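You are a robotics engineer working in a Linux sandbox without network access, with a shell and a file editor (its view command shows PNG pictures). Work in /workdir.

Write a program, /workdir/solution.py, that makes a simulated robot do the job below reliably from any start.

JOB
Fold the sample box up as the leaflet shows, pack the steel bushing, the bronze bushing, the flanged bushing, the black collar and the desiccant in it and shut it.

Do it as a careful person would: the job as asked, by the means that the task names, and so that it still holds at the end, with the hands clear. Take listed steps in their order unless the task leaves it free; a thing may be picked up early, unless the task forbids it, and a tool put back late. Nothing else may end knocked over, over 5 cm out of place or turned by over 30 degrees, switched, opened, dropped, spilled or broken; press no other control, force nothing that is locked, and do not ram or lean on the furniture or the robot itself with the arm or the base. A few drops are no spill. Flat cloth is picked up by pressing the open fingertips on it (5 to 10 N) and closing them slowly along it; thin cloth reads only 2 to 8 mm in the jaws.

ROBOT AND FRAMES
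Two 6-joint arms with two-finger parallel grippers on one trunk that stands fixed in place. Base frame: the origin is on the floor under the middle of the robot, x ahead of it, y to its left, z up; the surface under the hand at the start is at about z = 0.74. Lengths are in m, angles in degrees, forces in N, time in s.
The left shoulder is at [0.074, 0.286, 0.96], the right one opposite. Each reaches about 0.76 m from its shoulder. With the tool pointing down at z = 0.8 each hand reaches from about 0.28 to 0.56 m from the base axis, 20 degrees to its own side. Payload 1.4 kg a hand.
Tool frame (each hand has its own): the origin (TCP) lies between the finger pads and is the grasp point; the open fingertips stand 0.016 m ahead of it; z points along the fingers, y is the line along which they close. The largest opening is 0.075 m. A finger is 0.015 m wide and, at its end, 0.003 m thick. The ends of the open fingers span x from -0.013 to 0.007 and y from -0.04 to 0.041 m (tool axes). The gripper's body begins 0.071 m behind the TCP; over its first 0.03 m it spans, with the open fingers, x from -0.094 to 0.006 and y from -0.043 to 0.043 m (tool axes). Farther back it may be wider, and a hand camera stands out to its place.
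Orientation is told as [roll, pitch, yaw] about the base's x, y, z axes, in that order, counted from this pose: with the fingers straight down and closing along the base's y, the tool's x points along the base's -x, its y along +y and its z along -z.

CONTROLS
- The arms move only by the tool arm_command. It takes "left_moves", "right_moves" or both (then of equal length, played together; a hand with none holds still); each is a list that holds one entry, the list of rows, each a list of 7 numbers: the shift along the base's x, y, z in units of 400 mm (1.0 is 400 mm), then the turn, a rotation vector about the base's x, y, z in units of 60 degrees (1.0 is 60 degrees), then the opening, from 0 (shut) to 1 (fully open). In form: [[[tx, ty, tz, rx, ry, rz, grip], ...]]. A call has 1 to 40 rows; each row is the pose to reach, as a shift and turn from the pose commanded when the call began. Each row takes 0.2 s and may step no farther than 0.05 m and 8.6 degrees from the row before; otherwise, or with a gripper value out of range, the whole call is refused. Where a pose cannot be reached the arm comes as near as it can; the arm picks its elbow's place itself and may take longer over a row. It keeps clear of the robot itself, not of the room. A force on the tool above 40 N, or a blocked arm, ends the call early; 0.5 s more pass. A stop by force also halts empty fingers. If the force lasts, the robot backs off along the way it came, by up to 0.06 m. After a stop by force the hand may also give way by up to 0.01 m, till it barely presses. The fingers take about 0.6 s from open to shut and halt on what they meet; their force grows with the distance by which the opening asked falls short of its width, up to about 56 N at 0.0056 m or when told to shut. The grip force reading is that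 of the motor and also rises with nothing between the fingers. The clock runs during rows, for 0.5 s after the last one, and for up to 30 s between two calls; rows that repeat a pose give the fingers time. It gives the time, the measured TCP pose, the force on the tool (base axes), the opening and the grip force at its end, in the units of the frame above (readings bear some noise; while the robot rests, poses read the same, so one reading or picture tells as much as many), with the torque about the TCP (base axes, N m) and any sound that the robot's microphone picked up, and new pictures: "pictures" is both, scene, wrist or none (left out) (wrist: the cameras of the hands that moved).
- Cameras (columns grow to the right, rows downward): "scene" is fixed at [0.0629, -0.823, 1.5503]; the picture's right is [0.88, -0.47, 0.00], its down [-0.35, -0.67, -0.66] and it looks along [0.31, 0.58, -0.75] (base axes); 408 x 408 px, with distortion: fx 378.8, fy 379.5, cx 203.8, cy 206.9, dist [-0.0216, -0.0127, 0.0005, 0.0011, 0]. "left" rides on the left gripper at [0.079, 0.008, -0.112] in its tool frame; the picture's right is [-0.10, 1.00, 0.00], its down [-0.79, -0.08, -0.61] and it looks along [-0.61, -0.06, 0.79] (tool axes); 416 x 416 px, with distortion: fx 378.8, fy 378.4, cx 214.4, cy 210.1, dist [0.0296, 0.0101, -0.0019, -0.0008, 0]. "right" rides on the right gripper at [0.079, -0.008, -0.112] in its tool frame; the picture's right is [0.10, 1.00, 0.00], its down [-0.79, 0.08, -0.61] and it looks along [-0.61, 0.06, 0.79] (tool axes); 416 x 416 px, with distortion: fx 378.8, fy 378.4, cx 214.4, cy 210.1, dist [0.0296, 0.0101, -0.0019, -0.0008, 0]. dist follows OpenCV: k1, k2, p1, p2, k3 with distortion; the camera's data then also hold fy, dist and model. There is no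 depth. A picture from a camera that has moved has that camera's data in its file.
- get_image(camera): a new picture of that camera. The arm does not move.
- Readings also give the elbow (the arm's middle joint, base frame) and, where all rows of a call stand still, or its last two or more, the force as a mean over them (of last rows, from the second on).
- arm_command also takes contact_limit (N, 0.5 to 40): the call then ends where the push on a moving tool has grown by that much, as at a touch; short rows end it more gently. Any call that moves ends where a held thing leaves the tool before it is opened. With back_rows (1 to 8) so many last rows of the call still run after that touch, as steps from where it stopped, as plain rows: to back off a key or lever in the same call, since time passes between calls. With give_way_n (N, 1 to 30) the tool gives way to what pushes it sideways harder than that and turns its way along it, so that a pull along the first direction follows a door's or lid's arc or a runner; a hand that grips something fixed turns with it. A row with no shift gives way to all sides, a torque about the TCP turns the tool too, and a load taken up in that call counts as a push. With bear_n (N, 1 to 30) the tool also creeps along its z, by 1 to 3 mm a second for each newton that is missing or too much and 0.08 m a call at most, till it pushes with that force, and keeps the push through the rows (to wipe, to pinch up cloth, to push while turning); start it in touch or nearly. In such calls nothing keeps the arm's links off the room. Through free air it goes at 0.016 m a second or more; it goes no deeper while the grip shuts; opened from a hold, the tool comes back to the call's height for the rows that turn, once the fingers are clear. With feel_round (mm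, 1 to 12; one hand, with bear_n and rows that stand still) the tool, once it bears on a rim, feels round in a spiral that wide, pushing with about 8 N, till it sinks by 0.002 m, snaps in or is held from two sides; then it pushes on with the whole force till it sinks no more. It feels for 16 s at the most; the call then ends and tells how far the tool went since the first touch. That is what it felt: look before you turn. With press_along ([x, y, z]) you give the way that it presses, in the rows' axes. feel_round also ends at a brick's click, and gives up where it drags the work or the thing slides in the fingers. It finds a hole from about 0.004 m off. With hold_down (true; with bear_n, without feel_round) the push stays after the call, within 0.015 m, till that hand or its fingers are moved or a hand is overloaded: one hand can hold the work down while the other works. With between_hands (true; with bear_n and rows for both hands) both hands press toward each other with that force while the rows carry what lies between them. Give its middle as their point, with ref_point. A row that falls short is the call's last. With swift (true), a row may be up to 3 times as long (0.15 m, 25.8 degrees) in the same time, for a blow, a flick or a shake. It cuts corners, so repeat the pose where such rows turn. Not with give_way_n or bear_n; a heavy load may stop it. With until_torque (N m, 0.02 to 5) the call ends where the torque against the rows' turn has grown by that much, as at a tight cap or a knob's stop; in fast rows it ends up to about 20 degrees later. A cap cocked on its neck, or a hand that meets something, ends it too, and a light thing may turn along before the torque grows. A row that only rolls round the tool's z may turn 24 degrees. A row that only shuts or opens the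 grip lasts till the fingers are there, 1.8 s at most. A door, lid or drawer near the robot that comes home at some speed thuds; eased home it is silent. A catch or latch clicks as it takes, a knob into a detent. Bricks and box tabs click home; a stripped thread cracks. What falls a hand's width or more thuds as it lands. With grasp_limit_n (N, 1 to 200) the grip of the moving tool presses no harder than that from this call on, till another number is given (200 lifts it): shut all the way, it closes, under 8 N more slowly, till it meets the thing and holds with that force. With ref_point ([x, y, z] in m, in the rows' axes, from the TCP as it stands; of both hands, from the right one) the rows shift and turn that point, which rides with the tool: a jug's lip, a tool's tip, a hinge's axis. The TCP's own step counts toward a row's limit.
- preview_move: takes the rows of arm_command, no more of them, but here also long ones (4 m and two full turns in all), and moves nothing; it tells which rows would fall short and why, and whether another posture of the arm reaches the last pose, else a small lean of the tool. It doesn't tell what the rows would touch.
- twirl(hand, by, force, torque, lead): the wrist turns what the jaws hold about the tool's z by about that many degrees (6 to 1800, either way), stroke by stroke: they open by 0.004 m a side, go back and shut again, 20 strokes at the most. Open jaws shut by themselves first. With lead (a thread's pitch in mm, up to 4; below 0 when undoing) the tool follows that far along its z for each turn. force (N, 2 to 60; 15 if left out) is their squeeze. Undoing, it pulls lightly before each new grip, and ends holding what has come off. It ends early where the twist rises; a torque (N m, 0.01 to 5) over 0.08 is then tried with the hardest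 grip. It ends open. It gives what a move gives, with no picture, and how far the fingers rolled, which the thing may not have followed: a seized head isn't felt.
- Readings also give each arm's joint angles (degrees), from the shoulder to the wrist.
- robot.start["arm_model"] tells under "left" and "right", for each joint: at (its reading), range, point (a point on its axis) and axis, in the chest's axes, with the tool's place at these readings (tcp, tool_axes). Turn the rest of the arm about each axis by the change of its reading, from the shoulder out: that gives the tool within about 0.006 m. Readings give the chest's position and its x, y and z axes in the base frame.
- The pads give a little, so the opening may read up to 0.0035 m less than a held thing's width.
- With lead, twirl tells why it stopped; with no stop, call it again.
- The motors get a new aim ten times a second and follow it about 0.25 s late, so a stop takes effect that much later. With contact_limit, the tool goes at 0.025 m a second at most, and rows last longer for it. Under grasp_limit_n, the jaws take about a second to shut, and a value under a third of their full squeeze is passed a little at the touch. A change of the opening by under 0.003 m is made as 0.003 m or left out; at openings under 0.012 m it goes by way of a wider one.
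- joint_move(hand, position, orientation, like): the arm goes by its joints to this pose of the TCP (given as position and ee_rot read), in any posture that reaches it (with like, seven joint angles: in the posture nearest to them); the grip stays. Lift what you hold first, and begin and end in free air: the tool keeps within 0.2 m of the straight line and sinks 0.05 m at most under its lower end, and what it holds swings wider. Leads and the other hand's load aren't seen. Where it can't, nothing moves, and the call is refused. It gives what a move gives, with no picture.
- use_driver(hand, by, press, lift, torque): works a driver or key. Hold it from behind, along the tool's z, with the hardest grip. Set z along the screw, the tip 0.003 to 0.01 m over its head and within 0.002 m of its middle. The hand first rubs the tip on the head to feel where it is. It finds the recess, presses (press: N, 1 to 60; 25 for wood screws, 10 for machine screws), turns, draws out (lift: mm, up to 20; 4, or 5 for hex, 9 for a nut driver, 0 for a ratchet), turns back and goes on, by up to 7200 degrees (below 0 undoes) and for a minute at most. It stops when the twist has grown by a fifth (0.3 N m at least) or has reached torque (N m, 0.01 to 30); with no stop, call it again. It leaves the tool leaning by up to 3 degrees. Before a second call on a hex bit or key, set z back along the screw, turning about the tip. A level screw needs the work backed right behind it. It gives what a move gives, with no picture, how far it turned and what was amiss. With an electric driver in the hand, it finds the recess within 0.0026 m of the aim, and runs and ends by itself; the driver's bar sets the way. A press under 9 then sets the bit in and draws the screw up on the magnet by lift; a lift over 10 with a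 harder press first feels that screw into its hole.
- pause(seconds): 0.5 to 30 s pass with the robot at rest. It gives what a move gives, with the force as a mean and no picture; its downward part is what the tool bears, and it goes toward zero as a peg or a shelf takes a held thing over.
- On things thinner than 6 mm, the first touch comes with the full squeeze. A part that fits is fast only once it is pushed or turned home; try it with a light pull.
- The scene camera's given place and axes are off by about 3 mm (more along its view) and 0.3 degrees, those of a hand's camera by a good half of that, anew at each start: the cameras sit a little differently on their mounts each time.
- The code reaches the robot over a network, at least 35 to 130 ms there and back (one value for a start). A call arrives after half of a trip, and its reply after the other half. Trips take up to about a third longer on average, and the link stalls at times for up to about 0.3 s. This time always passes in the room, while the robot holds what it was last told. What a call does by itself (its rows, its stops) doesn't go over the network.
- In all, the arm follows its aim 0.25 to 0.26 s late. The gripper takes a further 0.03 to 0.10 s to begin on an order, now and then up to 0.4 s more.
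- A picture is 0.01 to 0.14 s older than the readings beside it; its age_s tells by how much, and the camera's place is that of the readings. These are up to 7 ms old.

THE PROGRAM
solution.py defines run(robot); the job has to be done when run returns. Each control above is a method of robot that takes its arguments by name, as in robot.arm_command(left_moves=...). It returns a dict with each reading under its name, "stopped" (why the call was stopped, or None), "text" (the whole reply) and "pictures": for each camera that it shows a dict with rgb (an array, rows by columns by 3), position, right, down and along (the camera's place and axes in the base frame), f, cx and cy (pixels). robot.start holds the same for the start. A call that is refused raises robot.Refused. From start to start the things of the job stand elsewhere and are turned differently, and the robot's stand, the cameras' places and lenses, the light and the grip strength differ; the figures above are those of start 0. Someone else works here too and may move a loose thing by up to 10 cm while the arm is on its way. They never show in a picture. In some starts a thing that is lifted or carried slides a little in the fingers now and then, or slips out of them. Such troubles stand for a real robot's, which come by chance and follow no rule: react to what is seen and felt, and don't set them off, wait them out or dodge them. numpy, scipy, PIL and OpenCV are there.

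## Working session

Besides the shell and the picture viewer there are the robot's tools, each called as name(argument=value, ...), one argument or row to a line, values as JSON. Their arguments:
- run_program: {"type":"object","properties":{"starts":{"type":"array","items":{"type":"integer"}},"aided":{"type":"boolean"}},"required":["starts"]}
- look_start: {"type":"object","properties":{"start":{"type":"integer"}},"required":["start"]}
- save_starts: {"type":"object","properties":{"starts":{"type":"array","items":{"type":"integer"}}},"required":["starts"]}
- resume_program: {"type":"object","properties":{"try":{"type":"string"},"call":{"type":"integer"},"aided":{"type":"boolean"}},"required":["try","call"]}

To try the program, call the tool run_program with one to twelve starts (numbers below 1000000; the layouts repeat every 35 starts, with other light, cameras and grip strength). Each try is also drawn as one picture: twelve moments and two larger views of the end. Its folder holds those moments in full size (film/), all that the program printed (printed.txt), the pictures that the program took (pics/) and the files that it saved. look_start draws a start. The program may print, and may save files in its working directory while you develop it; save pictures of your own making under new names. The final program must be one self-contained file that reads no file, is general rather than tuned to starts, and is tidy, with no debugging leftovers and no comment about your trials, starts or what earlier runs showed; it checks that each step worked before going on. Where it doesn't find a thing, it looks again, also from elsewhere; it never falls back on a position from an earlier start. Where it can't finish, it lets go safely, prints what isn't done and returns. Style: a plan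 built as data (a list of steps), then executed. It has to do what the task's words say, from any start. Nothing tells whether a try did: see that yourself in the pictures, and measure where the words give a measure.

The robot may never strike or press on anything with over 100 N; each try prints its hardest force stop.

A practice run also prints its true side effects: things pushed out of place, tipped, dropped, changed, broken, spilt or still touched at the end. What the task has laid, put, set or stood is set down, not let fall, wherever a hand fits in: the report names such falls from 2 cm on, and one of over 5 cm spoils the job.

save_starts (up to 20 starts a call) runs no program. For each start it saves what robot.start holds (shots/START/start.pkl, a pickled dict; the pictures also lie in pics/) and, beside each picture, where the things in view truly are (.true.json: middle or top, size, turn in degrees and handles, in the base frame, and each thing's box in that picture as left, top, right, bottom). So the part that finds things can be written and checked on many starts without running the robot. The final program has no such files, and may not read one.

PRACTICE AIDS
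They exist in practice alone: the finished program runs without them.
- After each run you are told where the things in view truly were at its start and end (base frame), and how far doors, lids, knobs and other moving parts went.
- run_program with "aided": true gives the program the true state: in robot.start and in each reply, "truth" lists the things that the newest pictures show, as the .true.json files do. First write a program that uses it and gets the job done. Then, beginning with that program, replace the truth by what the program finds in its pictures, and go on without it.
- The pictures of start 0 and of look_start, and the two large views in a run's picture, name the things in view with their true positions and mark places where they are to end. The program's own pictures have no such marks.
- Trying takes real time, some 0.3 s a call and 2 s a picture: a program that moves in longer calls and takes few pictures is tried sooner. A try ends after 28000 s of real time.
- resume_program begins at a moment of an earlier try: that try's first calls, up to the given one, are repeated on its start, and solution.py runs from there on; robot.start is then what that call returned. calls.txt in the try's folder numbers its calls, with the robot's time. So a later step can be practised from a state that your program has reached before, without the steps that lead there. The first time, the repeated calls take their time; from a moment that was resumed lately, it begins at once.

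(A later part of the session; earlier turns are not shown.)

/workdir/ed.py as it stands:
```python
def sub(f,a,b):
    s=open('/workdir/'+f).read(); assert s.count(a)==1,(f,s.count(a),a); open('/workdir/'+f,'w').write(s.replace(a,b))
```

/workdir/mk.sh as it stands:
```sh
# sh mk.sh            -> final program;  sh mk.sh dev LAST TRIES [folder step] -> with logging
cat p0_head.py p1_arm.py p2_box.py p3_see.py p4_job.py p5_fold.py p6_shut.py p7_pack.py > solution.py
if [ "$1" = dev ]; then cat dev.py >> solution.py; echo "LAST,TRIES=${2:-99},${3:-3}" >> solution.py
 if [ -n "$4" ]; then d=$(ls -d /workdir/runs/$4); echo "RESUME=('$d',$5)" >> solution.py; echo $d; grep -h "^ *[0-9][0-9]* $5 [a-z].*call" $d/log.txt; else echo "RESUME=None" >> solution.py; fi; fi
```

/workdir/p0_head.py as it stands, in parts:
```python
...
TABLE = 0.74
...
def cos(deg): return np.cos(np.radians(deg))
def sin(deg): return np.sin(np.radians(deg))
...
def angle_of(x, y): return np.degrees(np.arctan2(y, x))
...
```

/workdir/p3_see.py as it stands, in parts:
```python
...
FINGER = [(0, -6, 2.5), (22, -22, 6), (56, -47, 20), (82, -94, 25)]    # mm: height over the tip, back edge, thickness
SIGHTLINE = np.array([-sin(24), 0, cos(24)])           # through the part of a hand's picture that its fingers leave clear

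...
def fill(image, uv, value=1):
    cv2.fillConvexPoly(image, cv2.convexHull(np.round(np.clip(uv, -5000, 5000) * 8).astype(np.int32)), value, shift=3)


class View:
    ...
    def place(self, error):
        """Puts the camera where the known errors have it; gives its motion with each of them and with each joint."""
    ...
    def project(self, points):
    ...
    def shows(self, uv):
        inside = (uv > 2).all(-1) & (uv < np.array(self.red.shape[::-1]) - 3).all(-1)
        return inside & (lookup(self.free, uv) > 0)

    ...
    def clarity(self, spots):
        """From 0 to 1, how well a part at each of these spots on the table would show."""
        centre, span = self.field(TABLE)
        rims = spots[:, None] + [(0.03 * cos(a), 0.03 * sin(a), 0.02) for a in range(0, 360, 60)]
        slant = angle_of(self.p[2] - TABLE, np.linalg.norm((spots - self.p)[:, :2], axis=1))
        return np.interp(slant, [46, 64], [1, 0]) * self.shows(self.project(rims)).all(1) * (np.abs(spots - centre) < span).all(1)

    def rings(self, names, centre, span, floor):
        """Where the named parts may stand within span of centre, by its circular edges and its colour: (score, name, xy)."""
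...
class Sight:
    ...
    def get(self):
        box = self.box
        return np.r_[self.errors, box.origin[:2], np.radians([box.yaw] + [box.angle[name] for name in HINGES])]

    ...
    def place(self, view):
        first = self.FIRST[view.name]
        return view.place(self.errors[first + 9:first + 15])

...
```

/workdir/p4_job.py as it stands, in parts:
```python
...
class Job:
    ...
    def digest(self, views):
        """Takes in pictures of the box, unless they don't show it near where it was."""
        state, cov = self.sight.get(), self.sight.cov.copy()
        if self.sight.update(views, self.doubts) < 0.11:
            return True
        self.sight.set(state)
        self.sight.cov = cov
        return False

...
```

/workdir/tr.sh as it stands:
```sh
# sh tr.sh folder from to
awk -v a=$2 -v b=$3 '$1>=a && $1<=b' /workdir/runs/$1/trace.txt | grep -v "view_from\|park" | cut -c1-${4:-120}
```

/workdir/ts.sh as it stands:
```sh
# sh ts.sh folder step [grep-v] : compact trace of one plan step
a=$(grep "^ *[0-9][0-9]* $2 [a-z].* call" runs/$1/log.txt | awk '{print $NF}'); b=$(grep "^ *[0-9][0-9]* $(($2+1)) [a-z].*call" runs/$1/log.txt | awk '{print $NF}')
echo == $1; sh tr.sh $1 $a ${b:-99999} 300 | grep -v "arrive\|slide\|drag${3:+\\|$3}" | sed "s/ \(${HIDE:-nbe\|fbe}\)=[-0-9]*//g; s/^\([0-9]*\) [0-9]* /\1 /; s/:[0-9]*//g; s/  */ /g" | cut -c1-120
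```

resume_program(
  try="097_start6",
  call=508,
  aided=true,
)

```text
start 6: the program ran to its end; ended at 2805 s after 547 calls; force stops 0; side effects: none; picture: runs/098_start6/film.png
truly, at the start (base frame, m): sample box middle [0.402, -0.214, 0.741], turned -159.0 degrees; steel bushing middle [0.522, 0.094, 0.75], turned -5.0 degrees; sample box inside top [0.403, -0.216, 0.743], turned -159.0 degrees; bronze bushing middle [0.579, 0.191, 0.75], turned -66.0 degrees; flanged bushing middle [0.457, 0.203, 0.75], turned 62.0 degrees; black collar middle [0.41, 0.043, 0.748], turned -161.0 degrees; desiccant middle [0.265, 0.078, 0.75], turned -136.0 degrees; sample box right front ear middle [0.252, -0.156, 0.741], turned to -0.0 degrees (shut 90.0, open 0.0); sample box front wall middle [0.365, -0.115, 0.741], turned to -0.0 degrees (shut 90.0, open 0.0); sample box wall top middle [0.356, -0.09, 0.741], turned to -0.0 degrees (shut 90.0, open 0.0); sample box inner wall middle [0.347, -0.066, 0.741], turned to 0.0 degrees (shut 90.0, open 0.0); sample box right side middle [0.29, -0.256, 0.741], turned to 0.0 degrees (shut 90.0, open 0.0); sample box left front ear middle [0.477, -0.071, 0.741], turned to -0.0 degrees (shut 90.0, open 0.0); sample box left side middle [0.515, -0.172, 0.741], turned to 0.0 degrees (shut 90.0, open 0.0); sample box right back ear middle [0.327, -0.354, 0.741], turned to 0.0 degrees (shut 90.0, open 0.0); sample box back wall middle [0.439, -0.313, 0.741], turned to -0.0 degrees (shut 90.0, open 0.0)
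truly, at the end (base frame, m): sample box middle [0.402, -0.234, 0.741], turned 175.0 degrees; steel bushing middle [0.404, -0.209, 0.753], turned -164.0 degrees; bronze bushing middle [0.458, -0.213, 0.753], turned -132.0 degrees; flanged bushing middle [0.424, -0.265, 0.753], turned -3.0 degrees; black collar middle [0.367, -0.263, 0.751], turned 63.0 degrees; sample box right back ear middle [0.326, -0.307, 0.765], turned to 89.5 degrees (shut 90.0, open 0.0); sample box back wall middle [0.395, -0.317, 0.765], turned to 88.3 degrees (shut 90.0, open 0.0); sample box right lid wing middle [0.309, -0.231, 0.767], turned to 87.8 degrees (shut 90.0, open 0.0); sample box lid middle [0.401, -0.241, 0.785], turned to 94.2 degrees (shut 90.0, open 0.0); sample box right side middle [0.306, -0.227, 0.765], turned to 89.8 degrees (shut 90.0, open 0.0); sample box left side middle [0.498, -0.242, 0.765], turned to 89.8 degrees (shut 90.0, open 0.0); sample box wall top middle [0.408, -0.156, 0.788], turned to 94.9 degrees (shut 90.0, open 0.0); sample box inner wall middle [0.408, -0.16, 0.765], turned to 84.2 degrees (shut 90.0, open 0.0); sample box front wall middle [0.409, -0.153, 0.765], turned to 89.4 degrees (shut 90.0, open 0.0)
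truly, parts that move: sample box right front ear turns from 90 (shut) to 0 (open) degrees: -0 at the start, -23.5 to 139.9 on the way, 89.6 at the end; sample box front wall turns from 90 (shut) to 0 (open) degrees: -0 at the start, -0.3 to 90.6 on the way, 89.4 at the end; sample box wall top turns from 90 (shut) to 0 (open) degrees: -0 at the start, -0 to 127.2 on the way, 94.9 at the end; sample box inner wall turns from 90 (shut) to 0 (open) degrees: 0 at the start, -0.9 to 109.1 on the way, 84.2 at the end; sample box right side turns from 90 (shut) to 0 (open) degrees: 0 at the start, 0 to 144.5 on the way, 89.8 at the end; sample box left front ear turns from 90 (shut) to 0 (open) degrees: -0 at the start, -24.3 to 138.9 on the way, 89.6 at the end; sample box left side turns from 90 (shut) to 0 (open) degrees: 0 at the start, 0 to 146.4 on the way, 89.8 at the end; sample box right back ear turns from 90 (shut) to 0 (open) degrees: 0 at the start, -23.5 to 138.9 on the way, 89.5 at the end
t2804 cpu40 |402 -234 -4.6 0| fr=89 top=95 in=84 bk=88 lid=94 fl=86 ns=90 nfe=90 nbe=90 nw=88 fs=90 ffe=90 fbe=90 fw=88
```

View /workdir/runs/098_start6/film.png

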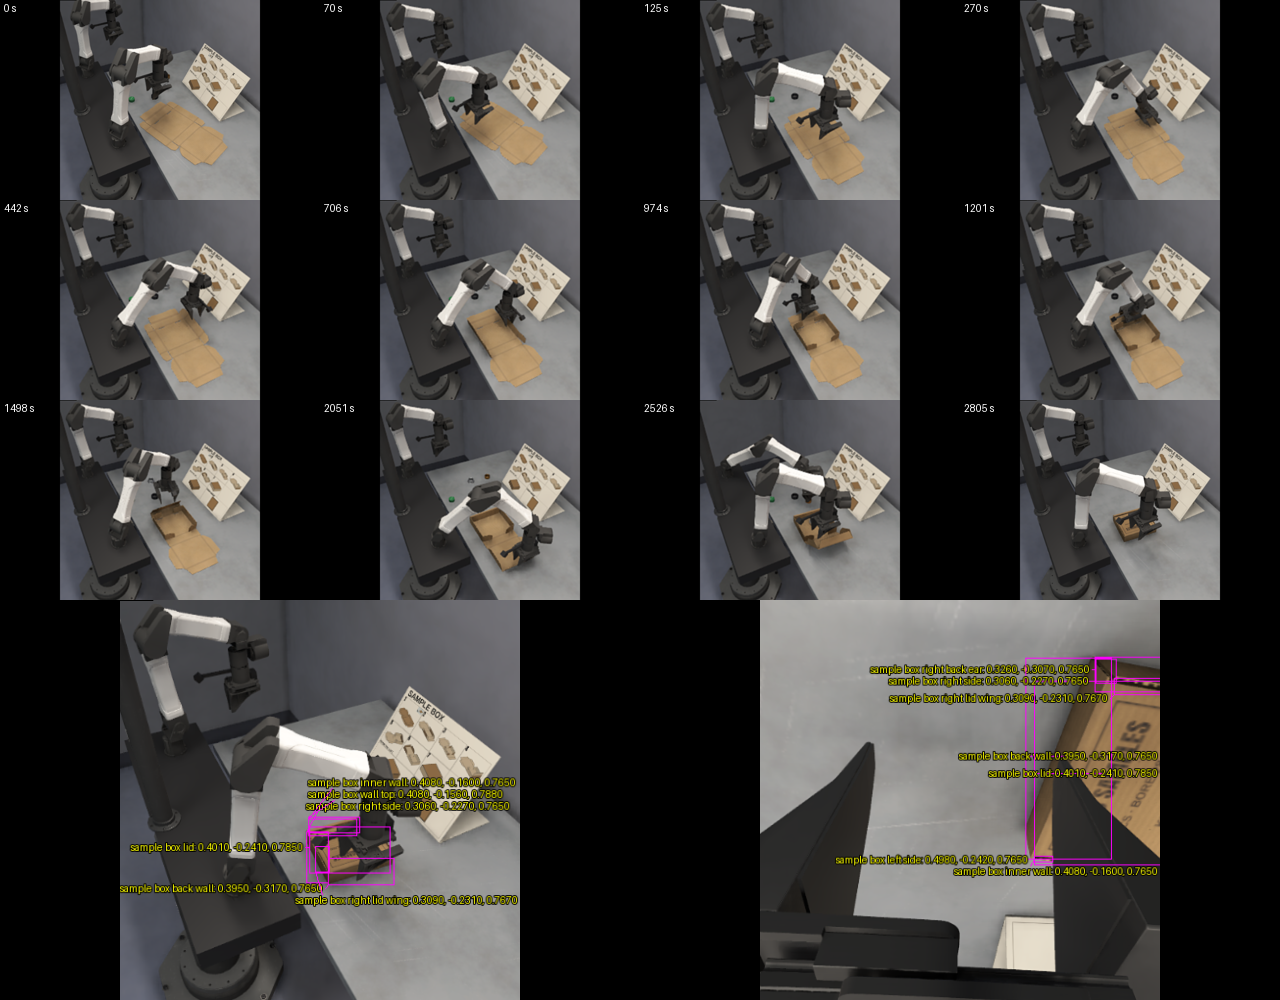

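```bash
cd /workdir && grep -v "part#\|parts#\| r1 \| l1 " runs/098_start6/log.txt | cut -c1-170; HIDE='ns\|fs\|nfe\|ffe\|nbe\|fbe' sh ts.sh 098_start6 14 | grep 'roll_in' | tail -9 | cut -c1-130;  HIDE='ns\|fs\|nfe\|ffe\|nbe\|fbe\|top\|in' sh ts.sh 098_start6 26 | grep 'close_lid' | tail -16 | cut -c1-150
```

```text
1480 14 roll in and lock the inner wall call 509 
1501   see#1 r2 mis0.04  d-4,-2,-0.1 at 408,-222,0 fr=38~2/44 top=42~2/76 in=44~2/1 nbe=84~3/81 fs=88~1/88 fbe=84~2/81
1545   see#4 r2 mis0.04  d-3,-2,-0.4 at 406,-224,-1 fr=39~2/44 top=41~2/76 in=43~2/1 ns=86~1/87 nbe=84~3/81 fs=89~1/88 fbe=85~2/80
1603   heard click, click
1660   see#6 r3 mis0.02  d-1,0,-0.3 at 406,-224,-1 fr=89~1/89 top=88~4/95 in=91~4/84 ns=90~1/90 nfe=89~1/90 nbe=84~3/81 fs=89~1/90 ffe=89~1/90 fbe=84~2/80
1662 15 fold up the near wing call 594 
1684   see#8 r2 mis0.02  d-1,0,-0.3 at 390,-231,0 top=88~4/95 in=91~4/84 nbe=84~3/81 fs=90~1/90 fbe=84~1/80
1745   see#10 r2 mis0.01  d-3,-2,0.1 at 389,-232,0 top=88~4/95 in=91~4/84 nbe=84~3/81 nw=18~2/18? fbe=85~1/80
1811   see#12 r2 mis0.01  d-3,-3,0.2 at 389,-232,0 top=88~4/95 in=91~4/84 nbe=84~3/81 nw=48~1/49? fbe=85~1/80
1811   reach (16, -1) 21 23
1870   see#14 r2 mis0.01  d-5,-1,0.1 at 382,-233,0 top=88~4/95 in=91~4/84 nbe=84~4/81 nw=87~2/85?
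1872 16 fold up the flap call 661 
1937   see#16 r2 mis0.01  d-3,-3,-0.1 at 382,-232,0 fl=17~2/17 nbe=84~4/81 fbe=85~2/80
1991   see#18 r2 mis0.01  d-2,-1,-0.3 at 384,-230,0 top=87~4/95 in=91~4/84 fl=44~3/49? nbe=84~4/81 fbe=85~2/80
2043   see#20 r2 mis0.01  d-2,-3,-0.2 at 388,-225,0 fl=66~1/65 nbe=84~4/81 fbe=85~2/80
2096   see#22 r2 mis0.01  d-3,-4,-0.1 at 388,-226,0 fl=79~1/78 nbe=84~4/81 fbe=85~2/80
2097 17 fold up the far wing call 728 
2158   see#24 r2 mis0.01  d-1,-1,-0.4 at 387,-226,0 nbe=84~4/81 fbe=85~2/80 fw=8~1/7
2200   see#26 r2 mis0.01  d-1,-2,-0.3 at 372,-226,-1 nbe=84~4/81 fbe=85~2/80 fw=7~1/6
2224   see#28 r2 mis0.02  d-2,-1,-0.3 at 391,-232,0 top=84~3/95 in=91~4/84 nbe=84~4/81 fs=90~1/90 fbe=85~2/80
2288   see#30 r2 mis0.01  d-1,-2,-0.4 at 386,-231,0 nbe=84~4/81 fbe=85~2/80 fw=18~2/17
2346   see#32 r2 mis0.01  d-1,-2,-0.3 at 398,-236,0 top=84~3/95 in=92~4/84 nbe=84~4/81 fbe=86~2/80 fw=86~1/86?
2347 18 raise the back wall call 814 
2409   see#34 r2 mis0.01  d-4,-2,0.9 at 402,-237,-4 top=87~4/91? in=93~4/88? bk=39~1/38 lid=4~2/5
2411 19 press the front wall home call 838 
2440   see#36 r2 mis0.02  d-2,0,-0.3 at 402,-237,-4 fr=88~2/89 top=89~3/95 in=90~3/84
2442 20 pack the steel bushing call 852 
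2506 21 pack the bronze bushing call 889 
2562 22 pack the flanged bushing call 926 
2620 23 pack the black collar call 963 
2654 24 pack the desiccant call 984 
2680 25 check the contents call 1002 
2693 26 shut the lid call 1009 
2705   see#55 r2 mis0.13 REJECT d-2,0,-0.2 at 402,-237,-4 top=89~3/95 in=90~3/84
2717   see#56 r3 mis0.08  d-2,-2,-0.7
2796   see#57 r3 mis0.02  d-1,-2,-0.5 at 402,-234,-4 top=89~3/95 in=90~3/84 bk=89~1/88 lid=87~1/94 fl=79~1/86 nbe=85~1/90
2798 27 take the hands clear call 1053 
2804 28 end call 1055
558 l lock_front/roll_in [-59 70 62] w39.5 g0 [-4 7 2] |406 -225 -1.0 0| fr=89 top=86 in=3
559 l lock_front/roll_in [-61 64 62] w36.3 g0 [-4 10 5] |406 -225 -1.1 0| fr=91 top=98 in=12
560 l lock_front/roll_in [-60 68 39] w33.2 g1 [-2 3 5] |406 -225 -1.0 0| fr=90 top=99 in=46
561 l lock_front/roll_in [-59 73 37] w23.1 g13 [ 3 -8 2] |406 -225 -1.0 0| fr=89 top=98 in=60
562 l lock_front/roll_in [-59 75 37] w19.1 g32 [ 2 -4 3] |406 -225 -1.0 0| fr=89 top=87 in=76
563 l lock_front/roll_in [-67 71 27] w32.8 g0 [-4 9 5] |406 -225 -1.0 0| fr=89 top=96 in=62
564 l lock_front/roll_in [-64 72 27] w25.2 g12 [ 3 -9 2] |406 -225 -1.0 0| fr=89 top=94 in=66
565 l lock_front/roll_in [-64 79 27] w8.6 g38 [ 0 -2 0] |406 -225 -1.0 0| fr=90 top=71 in=109
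566 l lock_front/roll_in [-63 80 26] w15.5 g0 [-3 4 3] |406 -225 -1.0 0| fr=89 top=83 in=96
1026 l close_lid [-31 87 55] w31.9 g0 [-2 0 -3] |403 -237 -4.5 0| fr=89 bk=36 lid=6 fl=78 nw=84 fw=86
1027 l close_lid [-32 84 55] w13.4 g8 [0 2 4] |403 -237 -4.8 0| fr=89 bk=36 lid=6 fl=78 nw=84 fw=86
1028 l close_lid [-32 83 55] w13.4 g8 [-5 6 2] |403 -237 -4.8 0| fr=89 bk=36 lid=6 fl=78 nw=84 fw=86
1030 r close_lid [-23 -30 151] w0.0 g18 [ 4 -4 -1] |403 -237 -4.9 0| fr=89 bk=90 lid=32 fl=78 nw=84 fw=86
1031 r close_lid/push_lid [-22 -17 140] w0.0 g18 [-1 -1 2] |403 -237 -4.9 0| fr=89 bk=90 lid=41 fl=78 nw=84 fw=86
1032 r close_lid/push_lid [-22 -5 127] w0.0 g18 [ 0 -2 4] |403 -237 -4.9 0| fr=89 bk=90 lid=50 fl=78 nw=87 fw=87
1033 r close_lid/push_lid [-22 5 113] w0.0 g18 [ 0 -1 4] |403 -237 -4.9 0| fr=89 bk=90 lid=60 fl=78 nw=88 fw=88
1034 l close_lid [-34 81 61] w10.9 g3 [-6 8 0] |403 -237 -4.9 0| fr=89 bk=90 lid=60 fl=92 nw=88 fw=88
1035 r close_lid/push_lid [-22 11 103] w0.0 g18 [-1 -1 5] |403 -237 -4.9 0| fr=89 bk=90 lid=66 fl=96 nw=88 fw=88
1036 r close_lid/push_lid [-21 14 93] w0.0 g18 [ 0 -2 6] |403 -237 -4.9 0| fr=89 bk=90 lid=72 fl=99 nw=88 fw=88
1037 r close_lid/push_lid [-21 16 76] w0.0 g18 [ 0 -2 6] |403 -237 -4.9 0| fr=89 bk=89 lid=83 fl=100 nw=88 fw=88
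1038 l close_lid/jaws [-34 84 59] w19.7 g0 [-5 8 1] |403 -237 -4.9 0| fr=89 bk=89 lid=85 fl=99 nw=88 fw=88
1039 l close_lid [-28 138 106] w19.9 g0 [ 4 -4 -2] |402 -234 -4.7 0| fr=89 bk=87 lid=86 fl=91 nw=88 fw=88
1040 r close_lid [-21 20 59] w0.0 g18 [-3 0 4] |402 -234 -4.7 0| fr=89 bk=89 lid=94 fl=86 nw=88 fw=88
1042 r close_lid [-19 -2 137] w0.0 g18 [ 0 1 -3] |402 -234 -4.7 0| fr=89 bk=88 lid=94 fl=86 nw=88 fw=88
1043 r close_lid [-16 -2 228] w0.0 g18 [ 0 0 -1] |402 -234 -4.6 0| fr=89 bk=88 lid=94 fl=86 nw=88 fw=88
```

```bash
cd /workdir && cat > /tmp/e3.py <<'EOF'
from ed import sub
sub('p4_job.py', """        state, cov = self.sight.get(), self.sight.cov.copy()
""", """        state, cov = self.sight.get(), self.sight.cov.copy()
        for view in views:
            self.sight.place(view)
            for name in self.packed:
                fill(view.free, view.project([*self.parts[name], TABLE] + AROUND), 0)
""")
sub('p3_see.py', """        rims = spots[:, None] + [(0.03 * cos(a), 0.03 * sin(a), 0.02) for a in range(0, 360, 60)]
        slant = angle_of(self.p[2] - TABLE, np.linalg.norm((spots - self.p)[:, :2], axis=1))
        return np.interp(slant, [46, 64], [1, 0]) * self.shows(self.project(rims)).all(1) * (np.abs(spots - centre) < span).all(1)
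""", """        slant = angle_of(self.p[2] - TABLE, np.linalg.norm((spots - self.p)[:, :2], axis=1))
        whole = self.shows(self.project(spots[:, None] + AROUND)).all(1) & (np.abs(spots - centre) < span).all(1)
        return np.interp(slant, [46, 64], [1, 0]) * whole
""")
sub('p3_see.py', """SIGHTLINE =""", """AROUND = np.array([(0.028 * cos(a), 0.028 * sin(a), z) for a in range(0, 360, 60) for z in (0.003, 0.022)])    # round any part
SIGHTLINE =""")
sub('p3_see.py', "        whole = self.shows", "        shown = self.shows")
sub('p3_see.py', "[1, 0]) * whole", "[1, 0]) * shown")
EOF
python3 /tmp/e3.py; sh mk.sh; timeout 500 python3 dry.py 14 2>&1 | tail -3; sh mk.sh dev 99 3
```

```text
   !! the lid does not stay shut <module>:59/close_lid:221 [ -2.  22. 105.  55.  91. -47.]
14 shut the lid TROUBLE the lid does not stay shut
14 done t2187 n707 p157 cpu30
```

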